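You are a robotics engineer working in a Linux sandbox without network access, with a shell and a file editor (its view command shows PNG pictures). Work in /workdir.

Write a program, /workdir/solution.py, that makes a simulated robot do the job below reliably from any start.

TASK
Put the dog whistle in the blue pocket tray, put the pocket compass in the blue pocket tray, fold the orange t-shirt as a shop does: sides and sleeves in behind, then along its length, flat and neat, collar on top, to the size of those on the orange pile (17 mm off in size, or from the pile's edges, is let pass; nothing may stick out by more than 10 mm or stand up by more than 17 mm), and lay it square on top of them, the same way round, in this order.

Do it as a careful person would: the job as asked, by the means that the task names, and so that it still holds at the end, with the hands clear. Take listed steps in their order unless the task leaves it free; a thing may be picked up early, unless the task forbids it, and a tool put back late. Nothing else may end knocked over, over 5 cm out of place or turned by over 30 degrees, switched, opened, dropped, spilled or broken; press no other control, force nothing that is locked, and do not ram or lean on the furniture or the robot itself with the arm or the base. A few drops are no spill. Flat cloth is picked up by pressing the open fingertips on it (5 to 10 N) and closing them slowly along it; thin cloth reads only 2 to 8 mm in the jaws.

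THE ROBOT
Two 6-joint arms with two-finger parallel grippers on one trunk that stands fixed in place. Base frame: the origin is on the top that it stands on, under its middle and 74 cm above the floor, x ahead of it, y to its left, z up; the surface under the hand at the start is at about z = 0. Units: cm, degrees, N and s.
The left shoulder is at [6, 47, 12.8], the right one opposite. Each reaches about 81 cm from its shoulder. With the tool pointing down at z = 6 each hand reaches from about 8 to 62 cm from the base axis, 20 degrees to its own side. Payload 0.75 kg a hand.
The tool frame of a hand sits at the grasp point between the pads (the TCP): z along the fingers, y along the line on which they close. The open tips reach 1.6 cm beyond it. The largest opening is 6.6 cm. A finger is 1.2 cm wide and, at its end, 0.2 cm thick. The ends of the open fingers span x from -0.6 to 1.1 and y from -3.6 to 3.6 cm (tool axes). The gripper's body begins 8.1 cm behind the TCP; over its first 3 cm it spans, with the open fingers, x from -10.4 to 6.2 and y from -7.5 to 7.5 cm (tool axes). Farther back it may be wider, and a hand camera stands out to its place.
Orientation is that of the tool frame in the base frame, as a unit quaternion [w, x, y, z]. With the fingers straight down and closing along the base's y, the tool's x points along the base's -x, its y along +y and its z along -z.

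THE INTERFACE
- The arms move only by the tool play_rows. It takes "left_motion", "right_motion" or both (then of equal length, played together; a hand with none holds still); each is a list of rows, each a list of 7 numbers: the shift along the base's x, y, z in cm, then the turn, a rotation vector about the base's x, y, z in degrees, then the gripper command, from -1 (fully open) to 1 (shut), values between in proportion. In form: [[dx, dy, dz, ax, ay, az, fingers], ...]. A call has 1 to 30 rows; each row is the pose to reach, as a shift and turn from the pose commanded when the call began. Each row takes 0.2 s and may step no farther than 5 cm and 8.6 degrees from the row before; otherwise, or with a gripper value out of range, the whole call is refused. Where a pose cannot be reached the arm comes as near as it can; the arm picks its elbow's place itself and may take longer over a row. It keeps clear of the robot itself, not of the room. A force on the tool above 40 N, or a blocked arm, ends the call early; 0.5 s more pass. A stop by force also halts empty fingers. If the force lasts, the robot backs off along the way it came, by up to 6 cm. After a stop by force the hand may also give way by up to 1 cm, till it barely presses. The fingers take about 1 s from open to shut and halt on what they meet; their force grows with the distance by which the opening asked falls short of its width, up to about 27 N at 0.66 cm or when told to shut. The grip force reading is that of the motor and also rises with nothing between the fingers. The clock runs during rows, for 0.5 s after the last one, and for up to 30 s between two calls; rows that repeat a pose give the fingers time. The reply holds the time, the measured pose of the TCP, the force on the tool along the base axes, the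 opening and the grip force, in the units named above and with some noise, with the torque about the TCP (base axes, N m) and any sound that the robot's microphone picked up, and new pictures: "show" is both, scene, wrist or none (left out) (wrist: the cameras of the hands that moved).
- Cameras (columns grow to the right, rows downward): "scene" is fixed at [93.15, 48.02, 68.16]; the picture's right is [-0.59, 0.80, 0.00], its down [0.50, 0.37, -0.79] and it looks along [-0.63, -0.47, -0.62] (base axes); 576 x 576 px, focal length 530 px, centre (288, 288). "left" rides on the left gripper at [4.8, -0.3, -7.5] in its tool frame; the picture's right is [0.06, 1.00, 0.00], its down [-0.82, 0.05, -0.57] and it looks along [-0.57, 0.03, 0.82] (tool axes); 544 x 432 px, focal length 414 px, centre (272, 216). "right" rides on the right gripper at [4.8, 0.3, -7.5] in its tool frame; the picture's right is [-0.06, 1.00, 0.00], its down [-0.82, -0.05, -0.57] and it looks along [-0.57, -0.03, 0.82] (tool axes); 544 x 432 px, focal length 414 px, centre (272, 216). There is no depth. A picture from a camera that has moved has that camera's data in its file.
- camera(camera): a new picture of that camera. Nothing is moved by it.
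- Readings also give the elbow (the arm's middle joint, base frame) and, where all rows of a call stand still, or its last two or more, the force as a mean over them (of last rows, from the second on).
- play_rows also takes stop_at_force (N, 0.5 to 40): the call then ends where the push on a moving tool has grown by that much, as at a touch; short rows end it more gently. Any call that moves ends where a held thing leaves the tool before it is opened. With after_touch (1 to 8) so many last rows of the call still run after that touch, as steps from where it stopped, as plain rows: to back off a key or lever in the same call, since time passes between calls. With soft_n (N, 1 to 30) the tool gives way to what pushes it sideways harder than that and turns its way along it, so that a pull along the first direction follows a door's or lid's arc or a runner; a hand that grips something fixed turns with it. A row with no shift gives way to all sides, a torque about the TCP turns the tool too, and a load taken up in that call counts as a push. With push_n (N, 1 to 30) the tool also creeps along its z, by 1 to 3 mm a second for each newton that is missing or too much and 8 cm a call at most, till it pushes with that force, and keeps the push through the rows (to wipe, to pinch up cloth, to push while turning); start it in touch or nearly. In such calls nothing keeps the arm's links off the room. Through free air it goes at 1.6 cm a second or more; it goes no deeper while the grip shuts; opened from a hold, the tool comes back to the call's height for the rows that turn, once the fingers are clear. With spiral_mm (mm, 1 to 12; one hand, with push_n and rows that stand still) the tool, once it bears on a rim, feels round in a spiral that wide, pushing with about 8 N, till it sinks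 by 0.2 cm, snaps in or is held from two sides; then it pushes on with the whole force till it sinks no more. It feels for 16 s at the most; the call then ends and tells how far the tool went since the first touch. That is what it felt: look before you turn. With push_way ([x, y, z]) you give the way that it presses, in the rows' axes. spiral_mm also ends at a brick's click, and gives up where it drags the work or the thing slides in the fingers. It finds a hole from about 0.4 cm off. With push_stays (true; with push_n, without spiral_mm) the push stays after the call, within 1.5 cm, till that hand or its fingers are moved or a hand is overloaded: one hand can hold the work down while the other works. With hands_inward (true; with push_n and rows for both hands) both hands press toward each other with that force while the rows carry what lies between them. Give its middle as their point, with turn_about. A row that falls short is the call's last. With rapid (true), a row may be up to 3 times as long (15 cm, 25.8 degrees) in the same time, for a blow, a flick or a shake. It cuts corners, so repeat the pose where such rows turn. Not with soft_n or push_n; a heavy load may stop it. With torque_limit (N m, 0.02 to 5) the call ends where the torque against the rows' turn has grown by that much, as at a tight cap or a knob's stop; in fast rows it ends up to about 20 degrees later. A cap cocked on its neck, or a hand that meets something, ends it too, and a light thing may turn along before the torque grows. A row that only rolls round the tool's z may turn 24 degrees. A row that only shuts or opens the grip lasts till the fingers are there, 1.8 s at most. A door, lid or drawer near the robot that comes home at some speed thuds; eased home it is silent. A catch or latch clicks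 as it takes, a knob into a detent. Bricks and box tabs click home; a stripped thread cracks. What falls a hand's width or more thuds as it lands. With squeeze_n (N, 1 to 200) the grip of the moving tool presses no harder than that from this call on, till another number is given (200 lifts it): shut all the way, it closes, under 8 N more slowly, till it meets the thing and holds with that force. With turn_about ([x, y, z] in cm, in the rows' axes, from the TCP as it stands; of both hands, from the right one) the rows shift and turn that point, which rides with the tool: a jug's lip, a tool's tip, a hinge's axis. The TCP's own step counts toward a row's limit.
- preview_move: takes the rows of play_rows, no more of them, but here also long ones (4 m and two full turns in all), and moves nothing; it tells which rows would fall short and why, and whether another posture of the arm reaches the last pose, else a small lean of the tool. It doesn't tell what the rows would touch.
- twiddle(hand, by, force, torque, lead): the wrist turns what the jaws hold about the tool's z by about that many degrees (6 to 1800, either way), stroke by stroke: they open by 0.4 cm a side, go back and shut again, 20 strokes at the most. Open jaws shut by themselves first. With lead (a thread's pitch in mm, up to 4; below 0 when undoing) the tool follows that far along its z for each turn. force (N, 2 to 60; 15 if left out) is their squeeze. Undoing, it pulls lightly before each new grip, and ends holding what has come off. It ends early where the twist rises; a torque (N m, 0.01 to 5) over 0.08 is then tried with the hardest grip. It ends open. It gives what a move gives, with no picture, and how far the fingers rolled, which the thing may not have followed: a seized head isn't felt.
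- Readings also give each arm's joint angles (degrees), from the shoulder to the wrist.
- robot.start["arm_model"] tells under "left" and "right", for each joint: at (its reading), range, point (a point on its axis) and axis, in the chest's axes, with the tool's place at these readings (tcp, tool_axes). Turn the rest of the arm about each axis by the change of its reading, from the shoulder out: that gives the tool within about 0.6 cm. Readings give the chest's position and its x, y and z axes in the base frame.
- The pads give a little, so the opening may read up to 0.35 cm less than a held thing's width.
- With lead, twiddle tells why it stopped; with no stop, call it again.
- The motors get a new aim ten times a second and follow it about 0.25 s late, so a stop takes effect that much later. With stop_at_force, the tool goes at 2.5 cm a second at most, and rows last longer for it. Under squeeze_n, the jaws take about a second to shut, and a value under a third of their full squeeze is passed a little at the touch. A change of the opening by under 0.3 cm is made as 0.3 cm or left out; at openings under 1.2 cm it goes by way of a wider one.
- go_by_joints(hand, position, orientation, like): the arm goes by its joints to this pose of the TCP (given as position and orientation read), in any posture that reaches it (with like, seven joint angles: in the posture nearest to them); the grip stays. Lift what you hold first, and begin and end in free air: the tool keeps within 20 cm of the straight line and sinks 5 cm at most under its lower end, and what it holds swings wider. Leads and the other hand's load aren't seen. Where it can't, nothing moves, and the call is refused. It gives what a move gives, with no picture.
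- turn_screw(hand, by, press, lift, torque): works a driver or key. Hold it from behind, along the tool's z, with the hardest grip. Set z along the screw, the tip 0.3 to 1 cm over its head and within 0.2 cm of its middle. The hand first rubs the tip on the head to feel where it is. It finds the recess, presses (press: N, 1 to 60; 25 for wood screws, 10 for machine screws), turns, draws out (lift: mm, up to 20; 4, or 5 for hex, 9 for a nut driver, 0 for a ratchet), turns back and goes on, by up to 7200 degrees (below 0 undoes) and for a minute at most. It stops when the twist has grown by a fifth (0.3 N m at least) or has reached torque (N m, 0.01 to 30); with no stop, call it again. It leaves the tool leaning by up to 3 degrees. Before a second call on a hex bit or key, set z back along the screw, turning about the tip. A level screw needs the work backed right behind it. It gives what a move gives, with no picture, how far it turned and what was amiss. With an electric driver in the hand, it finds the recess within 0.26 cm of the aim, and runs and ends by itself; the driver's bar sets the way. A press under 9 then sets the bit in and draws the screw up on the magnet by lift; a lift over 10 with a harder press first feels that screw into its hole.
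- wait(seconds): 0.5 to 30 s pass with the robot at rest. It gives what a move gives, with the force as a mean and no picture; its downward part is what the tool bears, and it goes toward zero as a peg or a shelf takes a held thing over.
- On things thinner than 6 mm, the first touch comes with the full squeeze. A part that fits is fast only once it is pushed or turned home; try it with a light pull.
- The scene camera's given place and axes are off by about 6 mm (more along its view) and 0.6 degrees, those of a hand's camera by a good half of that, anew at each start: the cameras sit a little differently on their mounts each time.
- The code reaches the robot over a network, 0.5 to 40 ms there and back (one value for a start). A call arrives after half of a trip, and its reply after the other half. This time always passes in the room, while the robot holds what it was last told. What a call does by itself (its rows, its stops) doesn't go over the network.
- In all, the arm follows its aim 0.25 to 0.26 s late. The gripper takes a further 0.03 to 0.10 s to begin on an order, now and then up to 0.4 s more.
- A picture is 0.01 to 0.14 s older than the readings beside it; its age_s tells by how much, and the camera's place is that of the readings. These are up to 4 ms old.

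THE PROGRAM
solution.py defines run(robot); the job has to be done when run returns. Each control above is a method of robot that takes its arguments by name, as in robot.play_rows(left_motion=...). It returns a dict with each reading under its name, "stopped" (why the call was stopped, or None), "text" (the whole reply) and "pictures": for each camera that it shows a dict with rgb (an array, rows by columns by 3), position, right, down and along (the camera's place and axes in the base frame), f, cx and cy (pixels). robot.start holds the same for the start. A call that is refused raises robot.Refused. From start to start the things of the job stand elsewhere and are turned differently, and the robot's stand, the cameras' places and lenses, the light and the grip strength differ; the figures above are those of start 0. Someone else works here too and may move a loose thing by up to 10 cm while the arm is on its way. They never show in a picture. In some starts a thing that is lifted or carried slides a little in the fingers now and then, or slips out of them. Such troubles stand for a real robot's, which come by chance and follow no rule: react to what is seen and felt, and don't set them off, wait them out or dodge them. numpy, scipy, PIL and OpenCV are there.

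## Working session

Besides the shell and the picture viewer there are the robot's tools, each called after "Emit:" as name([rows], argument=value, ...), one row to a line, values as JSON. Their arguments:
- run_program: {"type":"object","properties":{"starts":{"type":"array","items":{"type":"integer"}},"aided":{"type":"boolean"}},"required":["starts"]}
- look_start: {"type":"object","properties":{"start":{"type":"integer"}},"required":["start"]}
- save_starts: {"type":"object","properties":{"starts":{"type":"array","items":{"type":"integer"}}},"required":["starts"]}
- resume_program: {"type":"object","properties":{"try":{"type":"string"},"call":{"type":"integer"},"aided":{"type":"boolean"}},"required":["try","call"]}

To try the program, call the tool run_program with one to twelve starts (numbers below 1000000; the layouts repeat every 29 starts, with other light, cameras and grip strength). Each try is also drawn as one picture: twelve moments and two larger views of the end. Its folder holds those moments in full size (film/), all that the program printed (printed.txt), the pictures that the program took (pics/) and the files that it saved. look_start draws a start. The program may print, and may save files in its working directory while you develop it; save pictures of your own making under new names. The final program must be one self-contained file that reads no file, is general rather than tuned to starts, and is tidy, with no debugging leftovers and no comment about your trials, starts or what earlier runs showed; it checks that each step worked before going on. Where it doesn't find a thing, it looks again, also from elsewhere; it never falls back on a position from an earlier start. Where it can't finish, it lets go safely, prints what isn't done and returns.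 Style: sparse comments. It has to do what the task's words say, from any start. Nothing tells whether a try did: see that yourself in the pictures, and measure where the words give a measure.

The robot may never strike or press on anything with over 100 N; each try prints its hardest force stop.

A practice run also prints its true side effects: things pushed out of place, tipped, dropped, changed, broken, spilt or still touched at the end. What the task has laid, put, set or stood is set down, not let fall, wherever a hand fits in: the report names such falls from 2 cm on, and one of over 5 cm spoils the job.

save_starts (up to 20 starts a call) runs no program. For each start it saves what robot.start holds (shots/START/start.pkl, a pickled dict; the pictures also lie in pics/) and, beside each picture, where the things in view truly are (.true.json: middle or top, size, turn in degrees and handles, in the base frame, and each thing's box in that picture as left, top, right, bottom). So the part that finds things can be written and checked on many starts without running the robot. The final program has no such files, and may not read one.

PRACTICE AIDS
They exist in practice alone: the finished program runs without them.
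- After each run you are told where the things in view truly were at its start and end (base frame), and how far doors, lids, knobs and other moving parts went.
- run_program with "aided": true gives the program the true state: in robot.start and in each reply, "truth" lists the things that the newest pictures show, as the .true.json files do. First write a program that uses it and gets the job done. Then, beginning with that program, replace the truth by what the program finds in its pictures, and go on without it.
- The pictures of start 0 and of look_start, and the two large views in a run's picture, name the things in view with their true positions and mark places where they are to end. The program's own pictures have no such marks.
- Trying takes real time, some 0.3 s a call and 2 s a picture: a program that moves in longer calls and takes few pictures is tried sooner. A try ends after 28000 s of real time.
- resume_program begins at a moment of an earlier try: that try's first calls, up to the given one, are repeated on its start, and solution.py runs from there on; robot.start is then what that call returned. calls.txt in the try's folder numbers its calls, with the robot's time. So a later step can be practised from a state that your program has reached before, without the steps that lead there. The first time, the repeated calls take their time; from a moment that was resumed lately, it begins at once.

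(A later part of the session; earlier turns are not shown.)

```bash
cd /workdir; cat dev/core.py dev/cal.py dev/arms.py
```

```text
from dataclasses import dataclass, replace
from itertools import product

import cv2
import numpy as np
from scipy import ndimage, optimize
from scipy.spatial import cKDTree
from scipy.spatial.transform import Rotation as Rot

HANDS = ("left", "right")
SHOULDER = {"left": np.array([6.0, 47.0, 12.8]), "right": np.array([6.0, -47.0, 12.8])}
UP = np.array([0.0, 0.0, 1.0])
OPEN = 6.6


def vec(*v):
    return np.array(v, float)


def norm(v):
    return float(np.linalg.norm(v))


def unit(v):
    return np.asarray(v, float) / (norm(v) + 1e-12)


def cross(a, b):
    return vec(a[1] * b[2] - a[2] * b[1], a[2] * b[0] - a[0] * b[2], a[0] * b[1] - a[1] * b[0])


def angle(y, x):
    return float(np.degrees(np.arctan2(y, x)))


def heading(v):
    return angle(v[1], v[0])


def turned(rotvec):
    return cv2.Rodrigues(np.radians(np.asarray(rotvec, float)))[0]


def turn_of(matrix):
    return np.degrees(cv2.Rodrigues(matrix)[0].ravel())


def along(deg):
    return vec(np.cos(np.radians(deg)), np.sin(np.radians(deg)))


def left_of(v):
    return vec(-v[1], v[0])


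def wrap(a, period=360.0):
    return (a + period / 2) % period - period / 2


def at(p, z):
    return vec(p[0], p[1], z)


def bearing(hand, p):
    return heading(np.asarray(p)[:2] - SHOULDER[hand][:2])


@dataclass(frozen=True)
class Pose:
    """Fingers down with the camera facing `yaw`, then the tips leant by the vector `lean` (degrees)."""
    p: np.ndarray
    yaw: float
    lean: np.ndarray
    gap: float

    def axes(self):
        return turned((self.lean[1], -self.lean[0], 0)) @ turned((0, 0, self.yaw)) * (-1, 1, -1)

    def but(self, **changes):
        return replace(self, **changes)

    def to(self, p, z=None):
        return replace(self, p=np.asarray(p, float) if z is None else at(p, z))

    def up(self, dz):
        return self.to(self.p + dz * UP)

    def blend(self, other, t):
        return Pose(*(a + (b - a) * t for a, b in zip((self.p, self.yaw, self.lean, self.gap),
                                                      (other.p, other.yaw, other.lean, other.gap))))


def apart(a, b):
    return max(norm(b.p - a.p), 0.55 * np.hypot(b.yaw - a.yaw, norm(b.lean - a.lean)))


def pose_from(hand, p, axes, gap):
    z = axes[:, 2]
    lean = unit(z[:2]) * angle(norm(z[:2]), -z[2])
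    yaw = heading(turned((-lean[1], lean[0], 0)) @ -axes[:, 0])
    b = bearing(hand, p - 20 * z)
    return Pose(np.asarray(p, float), b + wrap(yaw - b), lean, gap)


def skeleton(hand, p, z):
    """Elbow, wrist, the shoulder's and elbow's axis, the forearm's direction and the wrist's hinge."""
    w = p - 20.0 * z - SHOULDER[hand]
    d, out = norm(w), unit(at(w, 0))
    upper = np.arctan2(w @ out, w[2]) - np.arccos(np.clip((d * d + 36.4) / (61.2 * d), -1, 1))
    elbow = 30.6 * (np.sin(upper) * out + np.cos(upper) * UP)
    fore = unit(w - elbow)
    return elbow, w, vec(-out[1], out[0], 0), fore, unit(cross(fore, z))


def joints(hand, pose):
    """Shoulder-to-wrist distance and the five joint angles after the waist."""
    _, y, z = pose.axes().T
    elbow, w, side, fore, hinge = skeleton(hand, pose.p, z)
    out = cross(side, UP)
    shoulder = angle(elbow @ out, elbow[2]) - 11.2
    return (norm(w), shoulder, angle(fore @ out, fore[2]) - shoulder, angle(cross(side, hinge) @ fore, side @ hinge),
            angle(norm(cross(fore, z)), fore @ z), angle(cross(hinge, y) @ z, hinge @ y))


def posture(hand, pose):
    return vec(bearing(hand, pose.p - 20 * pose.axes()[:, 2]), *joints(hand, pose)[1:])


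def bent(hand, p, axes, offsets):
    """Turn the six joints on by `offsets` from the posture that has the tool at p; gives the turn and the new p."""
    elbow, wrist, side, fore, hinge = skeleton(hand, p, axes[:, 2])
    total, p = np.eye(3), p - SHOULDER[hand]
    for axis, pivot, by in zip((axes[:, 2], hinge, fore, side, side, UP), (wrist, wrist, wrist, elbow, 0, 0), offsets[::-1]):
        step = turned(axis * by)
        total, p = step @ total, pivot + step @ (p - pivot)
    return total, p + SHOULDER[hand]


BALLS = np.array([(0, 0, -3), (-7, 0, -12), (0, -4, -11), (0, 4, -11), (4, 0, -9), (-2, 0, -16)])
RADII = np.r_[4, 4.5, 4.5, 4.5, 3.5, 5, [4] * 10]
BODY = np.array([(-10.4, 0, -8.1), (6.2, 0, -8.1), *product((-2, 2), (-7.5, 7.5), [-8.1])])


def bulk(hand, pose):
    """The centres of balls that cover the hand and the arm."""
    axes = pose.axes()
    elbow, wrist = skeleton(hand, pose.p, axes[:, 2])[:2]
    arm = np.vstack([wrist + np.outer(np.arange(6) / 5, elbow - wrist), np.outer(np.arange(4) / 3, elbow)])
    return np.vstack([pose.p + BALLS @ axes.T, SHOULDER[hand] + arm])


def cramp(hand, pose):
    """How much nearer than it should the hand comes to the trunk, and to its own arm's base."""
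    balls = bulk(hand, pose)
    base = np.minimum(RADII[:6] + 9 - np.hypot(*(balls[:6] - SHOULDER[hand]).T[:2]), 21 - balls[:6, 2])
    return (RADII + 3 - np.hypot(*balls.T[:2])).max(), base.max()


def strain(hand, pose):
    """Zero or less where the arm takes the pose with some room to spare."""
    d, shoulder, elbow, twist, bend, roll = joints(hand, pose)
    axes = pose.axes()
    overhang = norm((pose.p - 20 * axes[:, 2] - SHOULDER[hand])[:2])
    lowest = pose.p[2] + (BODY @ axes[2]).min()
    return max(4 * max(cramp(hand, pose)), 4 * (d - 58.5), shoulder - 64, -95 - shoulder, elbow - 160, abs(twist) - 85,
               bend - 116, 12 - bend, abs(roll) - 164, 4 * (9 - overhang), 4 * (1.2 - lowest))


def room(poses):
    """The clearance between the two arms."""
    a, b = (bulk(h, poses[h]) for h in HANDS)
    return (np.linalg.norm(a[:, None] - b, axis=-1) - RADII[:, None] - RADII).min()


def eased(hand, pose, most=80.0):
    """The pose with the least further lean, outward or inward, that the arm can take."""
    if strain(hand, pose) <= 0:
        return pose
    out = along(bearing(hand, pose.p))
    best = (np.inf, pose)
    for extra in sorted(np.arange(-40, most, 2.0), key=abs):
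        tried = pose.but(lean=pose.lean + extra * out)
        s = strain(hand, tried)
        if s <= 0:
            return tried
        best = min(best, (s, tried), key=lambda b: b[0])
    return best[1]


def facing(hand, p, yaw=None, gap=OPEN, lean=(0.0, 0.0), period=360.0):
    b = bearing(hand, p)
    return eased(hand, Pose(np.asarray(p, float), b if yaw is None else b + wrap(yaw - b, period), vec(*lean), gap))


LENS = vec(4.8, 0, -7.5)
SIGHT = unit(vec(-0.53, 0, 0.85))


def view_pose(hand, target, distance, near, slants=(0, 10, 20, 30), sides=(-40, 0, 40)):
    """A pose from which the hand's camera looks at target, as steeply and as close to `near` as can be."""
    best = (np.inf, None)
    b = bearing(hand, target)
    for slant in slants:
        for side in (0,) if slant == 0 else sides:
            ray = at(np.sin(np.radians(slant)) * along(b + side), -np.cos(np.radians(slant)))
            base = turned(unit(cross(SIGHT, ray)) * angle(norm(cross(SIGHT, ray)), SIGHT @ ray))
            for spin in range(0, 360, 15):
                axes = turned(spin * ray) @ base
                pose = pose_from(hand, at(target, 0) - distance * ray - axes @ LENS, axes, OPEN)
                cost = 20 * max(0, strain(hand, pose)) + slant + 0.05 * abs(pose.yaw - near.yaw) + 0.2 * abs(joints(hand, pose)[3])
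                best = min(best, (cost, pose), key=lambda c: c[0])
    return best[1]


def tool_reading(reply, hand):
    w, x, y, z = reply[hand + "_orientation"]
    return vec(*reply[hand + "_position"]), Rot.from_quat([x, y, z, w]).as_matrix()

CELL = 0.25
CORNER = vec(-10, -75)
GRID = CORNER + CELL * np.stack(np.mgrid[:320, :600], -1)


def blur(image, sigma):
    return cv2.GaussianBlur(np.asarray(image, np.float32), (0, 0), sigma)


def disc(radius):
    return cv2.getStructuringElement(cv2.MORPH_ELLIPSE, (2 * radius + 1,) * 2)


def grown(mask, by):
    return (cv2.dilate if by > 0 else cv2.erode)(mask.astype(np.uint8), disc(abs(by))) > 0


@dataclass(frozen=True)
class Camera:
    p: np.ndarray
    axes: np.ndarray
    f: float
    centre: np.ndarray

    def pixel(self, points, z=None):
        if z is not None:
            points = np.concatenate([points, np.full(np.shape(points)[:-1] + (1,), z)], -1)
        q = (points - self.p) @ self.axes
        return self.centre + self.f * q[..., :2] / np.maximum(q[..., 2:], 1e-3)

    def ground(self, pixels, z=0.0):
        ray = (np.asarray(pixels) - self.centre) / self.f @ self.axes[:, :2].T + self.axes[:, 2]
        return self.p[:2] + ray[..., :2] * (z - self.p[2]) / np.minimum(ray[..., 2:], -1e-3)

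    def plan(self, image, z=0.0):
        """The image laid on the table's grid, as if all in it were at height z."""
        u = np.clip(self.pixel(GRID, z), -9, 9999).astype(np.float32)
        return cv2.remap(np.asarray(image, np.float32), u[..., 0], u[..., 1], cv2.INTER_LINEAR)


class Shot:
    def __init__(self, name, reply):
        pic = reply["pictures"][name]
        self.name, self.rgb = name, np.asarray(pic["rgb"])
        self.given = Camera(vec(*pic["position"]), np.array([pic["right"], pic["down"], pic["along"]], float).T,
                            pic["f"], vec(pic["cx"], pic["cy"]) - 0.5)
        self.cam = self.given
        self.tool = tool_reading(reply, name) if name in HANDS else None
        light = np.log(blur(self.rgb, 1.2) + 4)
        self.grey = light.mean(-1)
        self.tint = light[..., ::2] - light[..., 1:2]
        spot = self.given.ground(np.stack(np.mgrid[:self.rgb.shape[0], :self.rgb.shape[1]][::-1], -1))
        likely = (np.abs(spot - (25, 0)) < (25, 50)).all(-1) & (np.abs(self.tint).max(-1) < 0.3) & (self.grey > 4.1)
        if likely.sum() > 500:
            self.tint -= np.median(self.tint[likely], 0)
        self.grey -= np.median(self.grey[likely]) if likely.sum() > 500 else 5.0

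    def bare(self):
        smooth = np.hypot(*np.gradient(blur(self.grey, 1.5))) < 0.012
        return grown((np.linalg.norm(self.tint, axis=-1) < 0.06) & (np.abs(self.grey) < 0.35) & smooth, -3)

    def orange(self):
        red, blue = np.moveaxis(self.tint, -1, 0)
        sure = grown(grown((red > 0.48) & (blue < -0.25) & (red > -0.38 * blue) & (self.grey > -1.7), -1), 1)
        return sure | (grown(sure, 3) & (red - blue > 0.62) & (blue < -0.15))

    def printed(self):
        red, blue = np.moveaxis(self.tint, -1, 0)
        return grown(grown((red < 0.4) & (blue < -0.25) & (self.grey < -0.65) & (self.grey > -1.5), -1), 1)

    def cloth(self):
        orange = self.orange()
        return ndimage.binary_fill_holes(ndimage.binary_propagation(orange, mask=orange | grown(self.printed(), 1) & grown(orange, 14)))

    def blue(self):
        return grown(grown((self.tint[..., 1] - self.tint[..., 0] > 0.55) & (self.tint[..., 1] > 0.2), -2), 2)

    def brass(self):
        return (self.tint[..., 1] < -0.4) & (self.tint[..., 0] < -0.36 * self.tint[..., 1])

    def dark(self):
        return (self.grey < -0.45) & (self.tint[..., 1] > -0.25) & ~grown(self.orange() | self.blue(), 2)

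    def hidden(self):
        """Fingers and arms: whatever is dark and runs out of the picture, and the picture's rim."""
        rim = np.pad(np.zeros(np.subtract(self.grey.shape, 2), bool), 1, constant_values=True)
        black = (self.grey < -1.35) & ~grown(self.orange() | self.blue(), 2)
        parts = ndimage.label((self.dark() & (self.grey < -0.7)) | black | rim)[0]
        return grown(parts == parts[0, 0], 4)


class Calibration:
    """Joint offsets and camera mounts, found by making the table's grain agree between pictures."""
    SLOT = {"scene": slice(0, 6), "left": slice(6, 18), "right": slice(18, 30)}
    SPREAD = vec(*[0.5] * 6, *[1, 0.5, 0.5, 3, 1.5, 2.5, 0.22, 0.22, 0.22, 0.25, 0.25, 0.25] * 2)

    def __init__(self):
        self.errors = np.zeros(30)
        self.doubt = np.diag(self.SPREAD ** 2)

    def offsets(self, hand):
        return self.errors[self.SLOT[hand]][:6]

    def camera(self, shot, errors=None):
        e, cam = (self.errors if errors is None else errors)[self.SLOT[shot.name]], shot.given
        if shot.tool is None:
            return replace(cam, p=cam.p + e[:3], axes=turned(e[3:]) @ cam.axes)
        p, axes = shot.tool
        turn, tip = bent(shot.name, p, axes, e[:6])
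        return replace(cam, p=tip + turn @ (cam.p - p + axes @ e[6:9]), axes=turn @ turned(axes @ e[9:]) @ cam.axes)

    def grain(self, shot):
        cam = self.camera(shot)
        mask = (cam.plan(shot.bare()) > 0.99).astype(np.float32)
        grey = cam.plan(blur(shot.grey, max(0.3, 0.4 * CELL * cam.f / cam.p[2]))) * mask
        fine, coarse = (blur(grey, s / CELL) / (blur(mask, s / CELL) + 1e-6) for s in (0.35, 1.5))
        mask = grown(mask, -3).astype(np.float32)
        band = (fine - coarse) * mask
        spread = np.sqrt(blur(band ** 2, 3 / CELL) / (blur(mask, 3 / CELL) + 1e-6))
        return np.clip(band / (spread + 5e-4), -2.5, 2.5), mask

    @staticmethod
    def matches(first, second, half, reach):
        (a, mask_a), (b, mask_b) = first, second
        shared = cv2.blur(mask_a * mask_b, (2 * half + 1,) * 2)
        edge, found = half + reach, []
        for i, j in edge + (half + 4) * np.argwhere(shared[edge:-edge:half + 4, edge:-edge:half + 4] > 0.65):
            near, far = np.s_[i - half:i + half + 1, j - half:j + half + 1], np.s_[i - edge:i + edge + 1, j - edge:j + edge + 1]
            both, power_a, power_b = (cv2.matchTemplate(big, small, cv2.TM_CCORR) for big, small in (
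                (b[far], a[near]), (mask_b[far], a[near] ** 2), (b[far] ** 2, mask_a[near])))
            score = both / np.sqrt(np.maximum(power_a * power_b, (1.2 * half) ** 4))
            p, q = np.unravel_index(score.argmax(), score.shape)
            if score[p, q] > 0.5 and 0 < min(p, q) and max(p, q) < 2 * reach:
                peak = [0.5 * (s[0] - s[2]) / (s[0] - 2 * s[1] + s[2]) for s in (score[p - 1:p + 2, q], score[p, q - 1:q + 2])]
                found.append((GRID[i, j], GRID[i, j] + CELL * (vec(p, q) - reach + peak)))
        return np.array(found)

    def fit(self, shots):
        for half, reach, scales in ((22, 24, (4, 2, 1)), (20, 14, (1, 0.5)), (16, 6, (0.4, 0.2)), (16, 3, (0.2, 0.15))):
            cams, grains = [self.camera(s) for s in shots], [self.grain(s) for s in shots]
            pairs = [(i, j, self.matches(grains[i], grains[j], half, reach)) for i in range(len(shots)) for j in range(i)]
            pairs = [(i, j, cams[i].pixel(m[:, 0], 0), cams[j].pixel(m[:, 1], 0)) for i, j, m in pairs if len(m)]
            if not pairs:
                return

            def misfit(errors):
                now = [self.camera(s, errors) for s in shots]
                return np.vstack([now[i].ground(u) - now[j].ground(v) for i, j, u, v in pairs])

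            for scale in np.repeat(scales, 2):
                off = misfit(self.errors)
                weight = np.repeat(1 / (1.5 * scale * (1 + (off ** 2).sum(1) / (2 * scale) ** 2)), 2)
                slope = np.stack([(misfit(self.errors + d) - off).ravel() * weight for d in 1e-3 * np.eye(30)], 1) * 1e3
                self.doubt = np.linalg.inv(slope.T @ slope + np.diag(self.SPREAD ** -2))
                self.errors = self.errors - self.doubt @ (slope.T @ (off.ravel() * weight) + self.errors / self.SPREAD ** 2)

    def tip_doubt(self, hand):
        pose = facing(hand, vec(32, 0.2 * SHOULDER[hand][1], 1))
        slope = np.stack([bent(hand, pose.p, pose.axes(), d)[1] - pose.p for d in np.eye(6)], 1)
        return np.sqrt(np.trace(slope @ self.doubt[self.SLOT[hand], self.SLOT[hand]][:6, :6] @ slope.T))


class Unfinished(Exception):
    """The job can't be carried on."""


class Mishap(Exception):
    """A step has gone wrong and can be tried again."""


class Arms:
    """Takes true poses and makes up for joint offsets, friction and sag."""
    FRICTION = vec(0.2, 0.8, 0.45, 0, 0, 0)
    SAG = vec(0, 1.5, 0, 0, 0, 0)

    def __init__(self, robot):
        self.robot, self.last, self.settled = robot, robot.start, True
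        self.cal, self.obstacles = Calibration(), {}
        self.way = {h: np.zeros(6) for h in HANDS}
        self.trim = {h: np.zeros(3) for h in HANDS}
        self.aim = {h: self.read(h, min(OPEN, self.gap(h))) for h in HANDS}
        self.sent = {h: self.order(h, self.aim[h]) for h in HANDS}

    def gap(self, hand):
        return self.last[hand + "_grip_width"]

    def read(self, hand, gap=0.0):
        p, axes = tool_reading(self.last, hand)
        turn, p = bent(hand, p, axes, self.cal.offsets(hand))
        return pose_from(hand, p, turn @ axes, gap)

    def order(self, hand, pose):
        axes = pose.axes()
        turn, p = bent(hand, pose.p, axes, self.FRICTION * self.way[hand] - self.SAG - self.cal.offsets(hand))
        return p + self.trim[hand], turn @ axes

    def calibrate(self, shots):
        before = {h: self.read(h) for h in HANDS}
        self.cal.fit(shots)
        for h, old in before.items():
            new = self.read(h, self.aim[h].gap)
            self.aim[h] = new.to(new.p + self.aim[h].p - old.p)
        for shot in shots:
            shot.cam = self.cal.camera(shot)

    def path(self, legs, pace):
        hands = [h for h in HANDS if any(h in leg for leg in legs)]
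        now, rows = {h: self.aim[h] for h in hands}, []
        for leg in legs:
            goal = {h: leg.get(h, now[h]) for h in hands}
            n = max(leg.get("rows", 1), *(int(np.ceil(apart(now[h], goal[h]) / leg.get("pace", pace))) for h in hands))
            between = [{h: now[h].blend(goal[h], i / n) for h in hands} for i in range(1, n)]
            rows += [{h: eased(h, q) if strain(h, q) > 2 else q for h, q in row.items()} for row in between] + [goal]
            now = goal
        return rows

    def orders(self, poses, most):
        """Commands for the poses, with more put in wherever a step would be too long."""
        was, sent, rows = dict(self.aim), dict(self.sent), []
        for row in poses:
            for h, q in row.items():
                self.way[h] = np.clip(self.way[h] + posture(h, q) - posture(h, was[h]), -1, 1)
            new = {h: self.order(h, q) for h, q in row.items()}
            steps = {h: (new[h][0] - sent[h][0], turn_of(new[h][1] @ sent[h][1].T)) for h in row}
            n = 1 + int(max(max(norm(shift) / 4.95, norm(turn) / 8.5) for shift, turn in steps.values()) / most)
            rows += [{h: (sent[h][0] + shift * i / n, turned(turn * i / n) @ sent[h][1], row[h].gap)
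                      for h, (shift, turn) in steps.items()} for i in range(1, n + 1)]
            was, sent = row, new
        return rows

    def play(self, rows, options):
        motions = {h + "_motion": [[*map(float, p - self.sent[h][0]), *map(float, turn_of(axes @ self.sent[h][1].T)),
                                    float(np.clip(1 - 2 * gap / OPEN, -1, 1))] for p, axes, gap in (row[h] for row in rows)]
                   for h in rows[0]}
        try:
            self.last, self.settled = self.robot.play_rows(**motions, **options), False
        except self.robot.Refused as refusal:
            self.aim = {h: self.read(h, self.aim[h].gap) for h in HANDS}
            raise Mishap(f"a move was refused ({refusal})")
        self.sent.update({h: order[:2] for h, order in rows[-1].items()})
        return not (self.last["stopped"] or "out of reach" in self.last["text"])

    def move(self, *legs, pace=4.0, **options):
        """Each leg maps hands to poses and may set its own "pace" (cm a row) or least number of "rows"."""
        poses = self.path(legs, pace)
        if min(room({**self.aim, **row}) for row in poses) < min(0.5, room(self.aim) - 0.5):
            raise Mishap("the arms would meet")
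        rapid = max(leg.get("pace", pace) for leg in legs) > 5
        rows = self.orders(poses, 3 if rapid else 1)
        if rapid:
            options["rapid"] = True
        done = all(self.play(rows[i:i + 30], options) for i in range(0, len(rows), 30))
        for h, pose in poses[-1].items():
            now = self.read(h, pose.gap)
            self.aim[h] = pose if done else now
            if self.last["stopped"]:
                self.sent[h] = tool_reading(self.last, h)
            elif "push_n" in options:
                self.aim[h] = self.aim[h].to(now.p)
                p, axes = self.order(h, self.aim[h])
                self.sent[h] = p + 0.6 * axes[:, 2], axes
            elif not done:
                self.sent[h] = self.order(h, now)
            elif pose.p[2] > 4.5:
                self.trim[h] += np.clip(0.4 * (pose.p - now.p), -0.5, 0.5)
        if not done and "stop_at_force" not in options and max(apart(self.aim[h], q) for h, q in poses[-1].items()) > 2.5:
            raise Mishap("an arm was stopped")

    def settle(self, hands, within=0.3, axes=(1, 1, 1)):
        for _ in range(3):
            off = {h: (self.aim[h].p - self.read(h).p) * axes for h in hands}
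            if max(map(norm, off.values())) < within:
                return
            for h in hands:
                self.trim[h] += np.clip(off[h], -1.2, 1.2)
            self.play(self.orders([{h: self.aim[h] for h in hands}], 1), {})

    def go(self, *legs):
        self.move(*legs, pace=9.0)

    def look(self, name):
        if not self.settled:
            self.last, self.settled = self.robot.wait(seconds=0.5), True
        shot = Shot(name, {**self.last, **self.robot.camera(camera=name)})
        shot.cam = self.cal.camera(shot)
        return shot
```

```bash
cd /workdir; cat dev/see.py dev/things.py dev/shirt.py
```

```text
def pieces(mask, least=1):
    labels, count = ndimage.label(mask)
    sizes = np.bincount(labels.ravel(), minlength=count + 1)
    return [labels == i for i in np.argsort(-sizes) if i and sizes[i] >= least]


def filled(mask):
    hull = np.zeros(mask.shape, np.uint8)
    cv2.fillConvexPoly(hull, cv2.convexHull(cv2.findNonZero(mask.astype(np.uint8))), 1)
    return hull > 0


def footprint(shot, mask, height):
    """The table cells under an upright thing of this height with this silhouette."""
    return (shot.cam.plan(mask, 0.1 * height) > 0.5) & (shot.cam.plan(mask, 0.9 * height) > 0.5)


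@dataclass(frozen=True)
class Box:
    centre: np.ndarray
    axis: np.ndarray
    size: np.ndarray

    def local(self, points):
        return (points - self.centre) @ np.array([self.axis, left_of(self.axis)]).T

    def point(self, ahead, aside):
        return self.centre + ahead * self.axis + aside * left_of(self.axis)

    def outside(self, points):
        return (np.abs(self.local(points)) - self.size / 2).max(-1)

    def ring(self):
        corners = [self.point(*(self.size / 2 * s)) for s in ((1, 1), (1, -1), (-1, -1), (-1, 1))]
        return np.vstack([np.linspace(a, b, 10, endpoint=False) for a, b in zip(corners, np.roll(corners, -1, 0))])

    def toward(self, way):
        return replace(self, axis=self.axis * np.sign(self.axis @ way))


def box_round(points):
    centre, size, turn = cv2.minAreaRect(np.float32(points))
    return Box(vec(*centre), along(turn + 90 * (size[1] > size[0])), vec(max(size), min(size)))


def sightings(shot, kind):
    """Footprints of all that is wholly in view and looks like a thing of this kind."""
    if kind == "whistle":
        mask, height, areas = shot.dark() & (np.abs(shot.tint).max(-1) < 0.3), 1.8, (2.5, 13)
    elif kind == "compass":
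        mask, height, areas = grown(grown(shot.brass() | ((shot.grey > 0.2) & grown(shot.brass(), 12)), 2), -2), 1.8, (11, 27)
    else:
        mask, height, areas = grown(grown(shot.blue(), 4), -4), 2.8, (110, 210)
    hidden, cloth, found = shot.hidden(), grown(shot.orange(), 4), []
    for piece in pieces(mask, 25)[:12]:
        if (piece & hidden).sum() > 0.012 * piece.sum() or (kind != "tray" and (piece & cloth).sum() > 0.2 * piece.sum()):
            continue
        cells = footprint(shot, piece if kind == "whistle" else filled(piece), height)
        if areas[0] < cells.sum() * CELL ** 2 < areas[1] and box_round(GRID[cells]).size[0] < 2.2 * areas[1] ** 0.5:
            found.append(cells)
    return found


def middle(cells):
    return GRID[cells].mean(0)


def agreed(shots, kind, table):
    """The sighting that most others agree with."""
    found = [c for s in shots for c in sightings(s, kind) if table.holds(middle(c))]
    if not found:
        return None
    spots = np.array([middle(c) for c in found])
    return found[int(np.argmax([np.exp(-np.linalg.norm(spots - p, axis=1) / 2).sum() for p in spots]))]


class Table:
    def __init__(self, shots):
        bare = sum(s.cam.plan(grown(s.bare(), 3)) for s in shots)
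        other = sum(s.cam.plan(~(grown(s.bare(), 6) | s.hidden() | s.orange() | s.blue())) for s in shots)
        score = np.cumsum((bare - other)[:, np.abs(GRID[0, :, 1]) < 45].sum(1))
        self.edge = GRID[int(score.argmax()), 0, 0]

    def holds(self, p):
        return -6 < p[0] < self.edge and abs(p[1]) < 70 and norm(p) > 7


def orange_cells(shots, z):
    seen = sum(s.cam.plan(~s.hidden(), z) for s in shots)
    return sum(s.cam.plan(s.cloth() & ~s.hidden(), z) for s in shots) > 0.6 * np.maximum(seen, 1)


PARKED = {"left": vec(24, 42, 32), "right": vec(24, -40, 32)}
CARRY = 3.9
TRAY_TOP = 2.8


def other(hand):
    return HANDS[hand == "left"]


def parked(*hands):
    return {h: facing(h, PARKED[h]) for h in hands}


def above(hand, pose, height):
    return eased(hand, pose.up(height))


def raised(arms, hands, z):
    return {h: above(h, arms.aim[h], max(0, z - arms.aim[h].p[2])) for h in hands}


def survey(arms, hand, target, distance=60):
    arms.go(raised(arms, [hand], 16), {hand: view_pose(hand, target, distance, arms.aim[hand])})
    return arms.look(hand)


def first_look(arms):
    """Pictures from many postures, for the calibration and for finding the things."""
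    shots = [Shot(name, arms.robot.start) for name in arms.robot.start["pictures"]]
    rng = np.random.default_rng(0)
    stations = [((22, 17, 20), 70), ((42, 17, 22), -100), ((30, 16, 24), -10)]
    for attempt in range(3):
        for (x, y, z), roll in stations:
            spots = {h: vec(x, y * side, z) for h, side in zip(HANDS, (1, -1))}
            arms.go({h: facing(h, p, bearing(h, p) + roll * np.sign(p[1])) for h, p in spots.items()})
            shots += [arms.look(h) for h in HANDS]
        if attempt == 0:
            arms.go({h: view_pose(h, vec(30, 30 * side), 58, arms.aim[h]) for h, side in zip(HANDS, (1, -1))})
            shots += [arms.look(name) for name in (*HANDS, "scene")]
            for h in HANDS:
                shots.append(survey(arms, h, vec(34, 0), 56))
                arms.go(parked(h))
        arms.calibrate(shots)
        if max(arms.cal.tip_doubt(h) for h in HANDS) < 0.35:
            break
        stations = [(rng.uniform((18, 15, 18), (42, 20, 30)), rng.uniform(-100, 100)) for _ in range(3)]
    return shots


def search(arms, kind, table):
    for spot in ((36, -8), (36, -34), (46, -20), (24, 10), (46, 12), (46, -46), (16, -12)):
        cells = agreed([survey(arms, "right", vec(*spot), 52)], kind, table)
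        if cells is not None:
            return cells
    raise Unfinished(f"the {kind} is not to be seen")


def close_look(arms, kind, guess, table):
    """Looks at the thing from near by, and searches for it if it has gone."""
    for _ in range(3):
        if guess is None:
            guess = middle(search(arms, kind, table))
        for distance in (42, 52) if kind == "tray" else (27, 38):
            shot = survey(arms, "right", guess, distance)
            found = [c for c in sightings(shot, kind) if table.holds(middle(c))]
            if found:
                return shot, min(found, key=lambda c: norm(middle(c) - guess))
        guess = None
    raise Unfinished(f"the {kind} is not to be seen from near by")


def square_lean(hand, p, yaw, gap):
    """The pose with the least lean that keeps both fingertips at one height."""
    poses = [Pose(p, yaw, lean * along(yaw), gap) for lean in sorted(range(-28, 49, 2), key=abs)]
    return min(poses, key=lambda q: max(0, strain(hand, q)))


def clutter(shot, cells):
    """The places of whatever else lies round a thing."""
    busy = shot.cam.plan((shot.dark() | shot.brass() | shot.blue() | shot.orange()) & ~shot.hidden(), 1.0) > 0.5
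    return np.vstack([GRID[busy & ~grown(cells, 5)], vec(-99, 0)])


def grasp_for(hand, shot, cells):
    depth = blur(ndimage.distance_transform_edt(cells), 1)
    centre = GRID[depth > depth.max() - 0.5].mean(0)
    own, others = GRID[cells] - centre, clutter(shot, cells) - centre
    best = (np.inf, None)
    for roll in range(-90, 91, 10):
        yaw = bearing(hand, centre) + roll
        across = left_of(along(yaw))
        span = (own @ across)[np.abs(own @ along(yaw)) < 1.1]
        gap = min(OPEN, np.ptp(span) + 2.4)
        pose = square_lean(hand, at(centre, 1.9), yaw, gap)
        crowd = ((np.abs(others @ along(yaw)) < 1.6) & (np.abs(others @ across) < gap / 2 + 1.2)).sum()
        cost = np.ptp(span) + 0.1 * crowd + max(0, strain(hand, pose)) + 0.03 * norm(pose.lean) + 0.003 * abs(roll)
        best = min(best, (cost, pose), key=lambda b: b[0])
    return best[1]


def check_thing(arms, hand):
    if arms.gap(hand) < 0.25:
        raise Mishap("the hand is empty")


def pick_up(arms, hand, pose):
    arms.go(raised(arms, [hand], 14), {hand: above(hand, pose, 7)}, {hand: pose.up(2.6), "pace": 3})
    arms.settle([hand], 0.25, (1, 1, 0))
    arms.move({hand: pose, "rows": 2})
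    arms.settle([hand], 0.3)
    shut = pose.but(gap=0)
    arms.move({hand: shut}, {hand: shut.up(CARRY), "rows": 2})
    check_thing(arms, hand)


def set_down(arms, hand, pose, pile):
    """Carries the thing low over the table, round the pile, and lowers it to the pose."""
    start = arms.aim[hand]
    end = pose.to(pose.p, start.p[2])

    def cost(via):
        line = np.vstack([np.linspace(start.p, via.p, 12), np.linspace(via.p, end.p, 12)])[:, :2]
        return (norm(via.p - start.p) + norm(end.p - via.p) + 0.1 * norm(via.p - (start.p + end.p) / 2)
                + 2 * np.maximum(0, 6 - pile.outside(line)).sum() + 5 * max(0, strain(hand, via)))

    via = min((eased(hand, end.to((start.p + end.p) / 2 + at(shift, 0))) for shift in product(range(-12, 13, 3), repeat=2)), key=cost)
    arms.move({hand: via})
    arms.settle([hand], 0.4, (0, 0, 1))
    check_thing(arms, hand)
    arms.move({hand: end})
    arms.settle([hand], 0.3, (1, 1, 0))
    check_thing(arms, hand)
    arms.move({hand: pose, "rows": 3})
    arms.settle([hand], 0.4)
    loose = pose.but(gap=min(OPEN, arms.gap(hand) + 1.2))
    arms.move({hand: loose, "rows": 2}, {hand: above(hand, loose, 9)})


def place_in_tray(grasp, cells, width, tray, end):
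    """The pose that has the held thing, and room for the fingers, at one end of the tray."""
    best = (np.inf, None)
    for turn in range(-170, 171, 10):
        spin = turned((0, 0, turn))[:2, :2]
        lean = spin @ grasp.lean * min(1, 24 / (norm(grasp.lean) + 1e-6))
        fingers = np.outer((-1, 1), left_of(along(grasp.yaw))) * (width / 2 + 1.5)
        local = tray.local(np.vstack([GRID[cells] - grasp.p[:2], fingers]) @ spin.T + tray.centre)
        low, high = local.min(0), local.max(0)
        spot = tray.point(*(vec(end * tray.size[0] * 0.21, 0) - (low + high) / 2))
        pose = Pose(at(spot, grasp.p[2] + 0.5), grasp.yaw + turn, lean, 0)
        cost = (high - low)[0] + 2 * max(0, (high - low)[1] - tray.size[1] + 2) + max(0, strain("right", pose))
        best = min(best, (cost + 0.02 * abs(wrap(pose.yaw - bearing("right", spot))), pose), key=lambda b: b[0])
    return best[1]


def bring_nearer(arms, shot, cells, pile):
    """The left hand moves a thing that the right one can't reach; gives its new place."""
    grasp, others = grasp_for("left", shot, cells), clutter(shot, cells)
    poses = [grasp.but(p=at(spot, grasp.p[2]), gap=0) for spot in product(range(24, 50, 3), range(-9, 13, 3))]
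    pose = min(poses, key=lambda q: max(0, strain("left", q)) + max(0, norm(q.p - SHOULDER["right"]) - 60) + 0.1 * norm(q.p - grasp.p)
               + 3 * max(0, 7 - np.linalg.norm(others - q.p[:2], axis=1).min()))
    arms.go(parked("right"))
    pick_up(arms, "left", grasp)
    set_down(arms, "left", pose, pile)
    arms.go(parked("left"))
    return pose.p[:2]


def in_tray(shot, kind, tray):
    plain = np.abs(shot.tint).max(-1) < 0.25
    rim = plain & (shot.grey < -0.45) if kind == "whistle" else shot.brass()
    body = rim if kind == "whistle" else rim | (plain & (shot.grey > -0.1))
    beyond = tray.outside(GRID)
    inside = (shot.cam.plan(grown(body, -1), 1.5) > 0.5) & (beyond < 0)
    joined = ndimage.binary_propagation(inside, mask=inside | (shot.cam.plan(rim, 2.5) > 0.5))
    return inside.sum() * CELL ** 2 > (1.2 if kind == "whistle" else 7) and (joined & (beyond > 0.6)).sum() * CELL ** 2 < 0.6


def see_tray(arms, guess, table):
    shot, cells = close_look(arms, "tray", guess, table)
    return shot, box_round(GRID[cells]).toward(vec(0.2, 1))


def open_hands(arms):
    """Lowers a thing that is still held, lets go and lifts both hands."""
    for h in HANDS:
        pose = arms.aim[h]
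        if pose.gap == 0 and arms.gap(h) > 0.25 and pose.p[2] < 8:
            arms.move({h: pose.to(pose.p, 2.2), "rows": 3}, stop_at_force=20)
        arms.move({h: arms.aim[h].but(gap=min(OPEN, max(pose.gap, arms.gap(h) + 1.2))), "rows": 2})
        arms.go(raised(arms, [h], 16))
    arms.go(parked("left"))


def stow(arms, kind, end, guess, tray, table, pile):
    """Puts a thing at one end of the tray; gives the tray as it was last seen."""
    for _ in range(7):
        try:
            shot, cells = close_look(arms, kind, guess, table)
            guess, grasp = middle(cells), grasp_for("right", shot, cells)
            if strain("right", grasp) > max(0, strain("left", grasp_for("left", shot, cells))):
                guess = bring_nearer(arms, shot, cells, pile)
                continue
            pick_up(arms, "right", grasp)
            set_down(arms, "right", place_in_tray(grasp, cells, arms.gap("right"), tray, end), pile)
        except Mishap:
            guess = arms.aim["right"].p[:2] if arms.aim["right"].p[2] < 12 else guess
            open_hands(arms)
        shot, tray = see_tray(arms, tray.centre, table)
        if in_tray(shot, kind, tray):
            return tray
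    raise Unfinished(f"the {kind} could not be put in the tray")

# Half the flat shirt as (across, down from the collar's tips), from the neck round to the middle of the hem.
HALF = np.array([(0, 1.3), (3, 1.0), (5.4, 0), (14, 4.9), (25.2, 12.5), (19.5, 20.4), (16, 19.1), (15.75, 43), (0, 43)])
CUFF, HEM = HALF[4], HALF[7]
PILE = vec(22.9, 18.9)
PILE_TOP = 4.2


def resampled(polygon, step=0.5):
    """Evenly spaced points on a closed line, with their outward normals and the corner each lies past."""
    ring = np.vstack([polygon, polygon[:1]])
    run = np.r_[0, np.cumsum(np.linalg.norm(np.diff(ring, axis=0), axis=1))]
    at_run = np.arange(0, run[-1], step)
    points = np.stack([np.interp(at_run, run, ring[:, k]) for k in range(2)], 1)
    way = np.roll(points, -2, 0) - np.roll(points, 2, 0)
    way *= np.sign(cv2.contourArea(np.float32(points), True)) / (np.linalg.norm(way, axis=1, keepdims=True) + 1e-9)
    return points, way[:, ::-1] * (1, -1), np.searchsorted(run, at_run, "right") - 1


WHOLE = resampled(np.vstack([HALF, HALF[-2:0:-1] * (-1, 1)]))[:2]


def silhouette(shot, box, height):
    """The pixels that an upright box covers, with a margin."""
    ring = replace(box, size=box.size + 1.6).ring()
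    mask = np.zeros(shot.grey.shape, np.uint8)
    if box.size.all():
        pixels = np.vstack([shot.cam.pixel(ring, z) for z in (0, height)])
        cv2.fillConvexPoly(mask, cv2.convexHull(np.int32(np.clip(pixels, -5000, 5000))), 1)
    return mask > 0


class Sheet:
    """The loose shirt as it lies: its cells, and the points and normals of its outline where that is in view."""

    def __init__(self, shots, pile, front, z=0.4):
        points, normals, ink = [np.zeros((0, 2))], [np.zeros((0, 2))], [0]
        votes = seen = 0
        for shot in shots:
            cloth, hidden = shot.cloth(), shot.hidden() | silhouette(shot, pile, PILE_TOP)
            votes, seen = votes + shot.cam.plan(cloth & ~hidden, z), seen + shot.cam.plan(~hidden, z)
            ink.append(shot.cam.plan(shot.printed() & grown(cloth, -4) & ~hidden, z).sum() * CELL ** 2)
            for ring in cv2.findContours(cloth.astype(np.uint8), cv2.RETR_EXTERNAL, cv2.CHAIN_APPROX_NONE)[0]:
                if len(ring) > 40:
                    ring = ring[:, 0]
                    p, n, source = resampled(shot.cam.ground(ndimage.gaussian_filter1d(ring.astype(float), 1.5, 0, mode="wrap"), z))
                    keep = ~grown(hidden, 3)[ring[source, 1], ring[source, 0]] & (np.abs(p) < (front - 0.5, 70)).all(1)
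                    points.append(p[keep])
                    normals.append(n[keep])
        self.points, self.normals, self.ink, self.front = np.vstack(points), np.vstack(normals), max(ink), front
        found = pieces((votes > 0.55 * np.maximum(seen, 1)) & (GRID[..., 0] < front + 2), 300)
        self.cells = sum((cells for cells in found if cells.sum() > 0.15 * found[0].sum()), np.zeros(GRID.shape[:2], bool))
        unseen = (seen < 0.5) & (GRID[..., 0] < front) & (pile.outside(GRID) > 2)
        self.gaps = np.vstack([GRID[grown(self.cells, 3) & unseen], vec(-99, 0)])
        self.area = self.cells.sum() * CELL ** 2

    def outline(self, scale):
        """Points round the cloth, with the arms that reach `scale` cm along the outline from each and its normals."""
        ring = max(cv2.findContours(self.cells.T.astype(np.uint8), cv2.RETR_EXTERNAL, cv2.CHAIN_APPROX_NONE)[0], key=len)
        points, normals, _ = resampled(CORNER + CELL * ndimage.gaussian_filter1d(ring[:, 0].astype(float), 1.5, 0, mode="wrap"))
        return points, [np.roll(points, k * int(2 * scale), 0) - points for k in (1, -1)], normals

    def corners(self):
        """The outline's corners, each as its tip, the way into the cloth and its angle."""
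        points, (a, b), normals = self.outline(3.5)
        opening = np.degrees(np.arccos(np.clip((a * b).sum(1) / (np.linalg.norm(a, axis=1) * np.linalg.norm(b, axis=1) + 1e-9), -1, 1)))
        opening[((a + b) * normals).sum(1) > 0] = 180
        sharp = np.flatnonzero((opening == ndimage.minimum_filter1d(opening, 11, mode="wrap")) & (opening < 130))
        return [(points[k], unit(a[k] + b[k]), opening[k]) for k in sharp if np.linalg.norm(self.gaps - points[k], axis=1).min() > 1.5]

    def corner(self, near, inward, within):
        """The corner that best fits a place and a way into the cloth, if there is one."""
        fitting = [c for c in self.corners() if norm(c[0] - near) < within and c[1] @ inward > 0.3]
        return min(fitting, key=lambda c: norm(c[0] - near) / within + c[2] / 120 - c[1] @ inward, default=None)

    def lobes(self):
        """What sticks out between two notches of the outline, the narrowest first: its tip and the way into it."""
        points, (a, b), normals = self.outline(2)
        hollow = ((a + b) * normals).sum(1)
        notches = np.flatnonzero((hollow == ndimage.maximum_filter1d(hollow, 9, mode="wrap")) & (hollow > 0.85))
        found = []
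        for first, last in zip(notches, np.roll(notches, -1)):
            arc = np.roll(points, -first, 0)[:(last - first - 1) % len(points) + 2]
            height = np.abs((arc - arc[0]) @ left_of(unit(arc[-1] - arc[0])))
            if height.max() > 1.5:
                tip = arc[height.argmax()]
                found.append((len(arc), tip, unit((arc[0] + arc[-1]) / 2 - tip)))
        return [f[1:] for f in sorted(found, key=lambda f: f[0])]


@dataclass(frozen=True)
class Lie:
    """Where the flat pattern lies: the middle between the collar's tips, and the heading down the shirt."""
    top: np.ndarray
    turn: float

    def axes(self):
        return np.array([along(self.turn - 90), along(self.turn)])

    def place(self, uv):
        return self.top + np.asarray(uv) @ self.axes()

    def local(self, points):
        return (points - self.top) @ self.axes().T

    def paired(self, sheet, within, pattern=WHOLE):
        tree = cKDTree(np.c_[self.local(sheet.points), 1.5 * within * sheet.normals @ self.axes().T])
        distance, index = tree.query(np.c_[pattern[0], 1.5 * within * pattern[1]])
        return distance < within + 0.2, index

    def refined(self, sheet, pattern=WHOLE):
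        lie = self
        for within in (2.5, 2.0, 1.5, 1.0, 1.0, 0.7):
            hit, index = lie.paired(sheet, within, pattern)
            arm, normal = pattern[0][hit] @ lie.axes(), pattern[1][hit] @ lie.axes()
            slope = np.c_[normal, np.radians(arm[:, 0] * normal[:, 1] - arm[:, 1] * normal[:, 0])]
            off = ((sheet.points[index[hit]] - lie.top - arm) * normal).sum(1)
            step = np.linalg.solve(slope.T @ slope + 0.5 * np.eye(3), slope.T @ off)
            lie = Lie(lie.top + step[:2], lie.turn + step[2])
        return lie


def best_lie(sheet, pattern=WHOLE):
    """The place of the pattern that explains most of the outline."""
    guesses = []
    for turn in range(0, 360, 5):
        axes = Lie(vec(0, 0), turn).axes()
        i, j = np.nonzero(sheet.normals[::2] @ (pattern[1][::2] @ axes).T > 0.96)
        votes = blur(np.histogram2d(*(sheet.points[::2][i] - pattern[0][::2][j] @ axes).T, 160, [(-50, 110), (-60, 100)])[0], 0.8)
        guesses.append((votes.max(), turn, np.unravel_index(votes.argmax(), votes.shape) + vec(-49.5, -59.5)))
    lies = [Lie(top, turn).refined(sheet, pattern) for _, turn, top in sorted(guesses, key=lambda g: -g[0])[:14]]
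    return max(lies, key=lambda lie: matched(lie, sheet, pattern))


def part(near, radius):
    keep = np.linalg.norm(WHOLE[0] - near, axis=1) < radius
    return WHOLE[0][keep], WHOLE[1][keep]


def matched(lie, sheet, pattern=WHOLE, within=0.8):
    """The share of the pattern's outline, as far as it is on the table, that is found in the pictures."""
    on_table = lie.place(pattern[0])[:, 0] < sheet.front - 1
    return float((lie.paired(sheet, within, pattern)[0] & on_table).sum() / max(on_table.sum(), 0.6 * len(on_table)))
```

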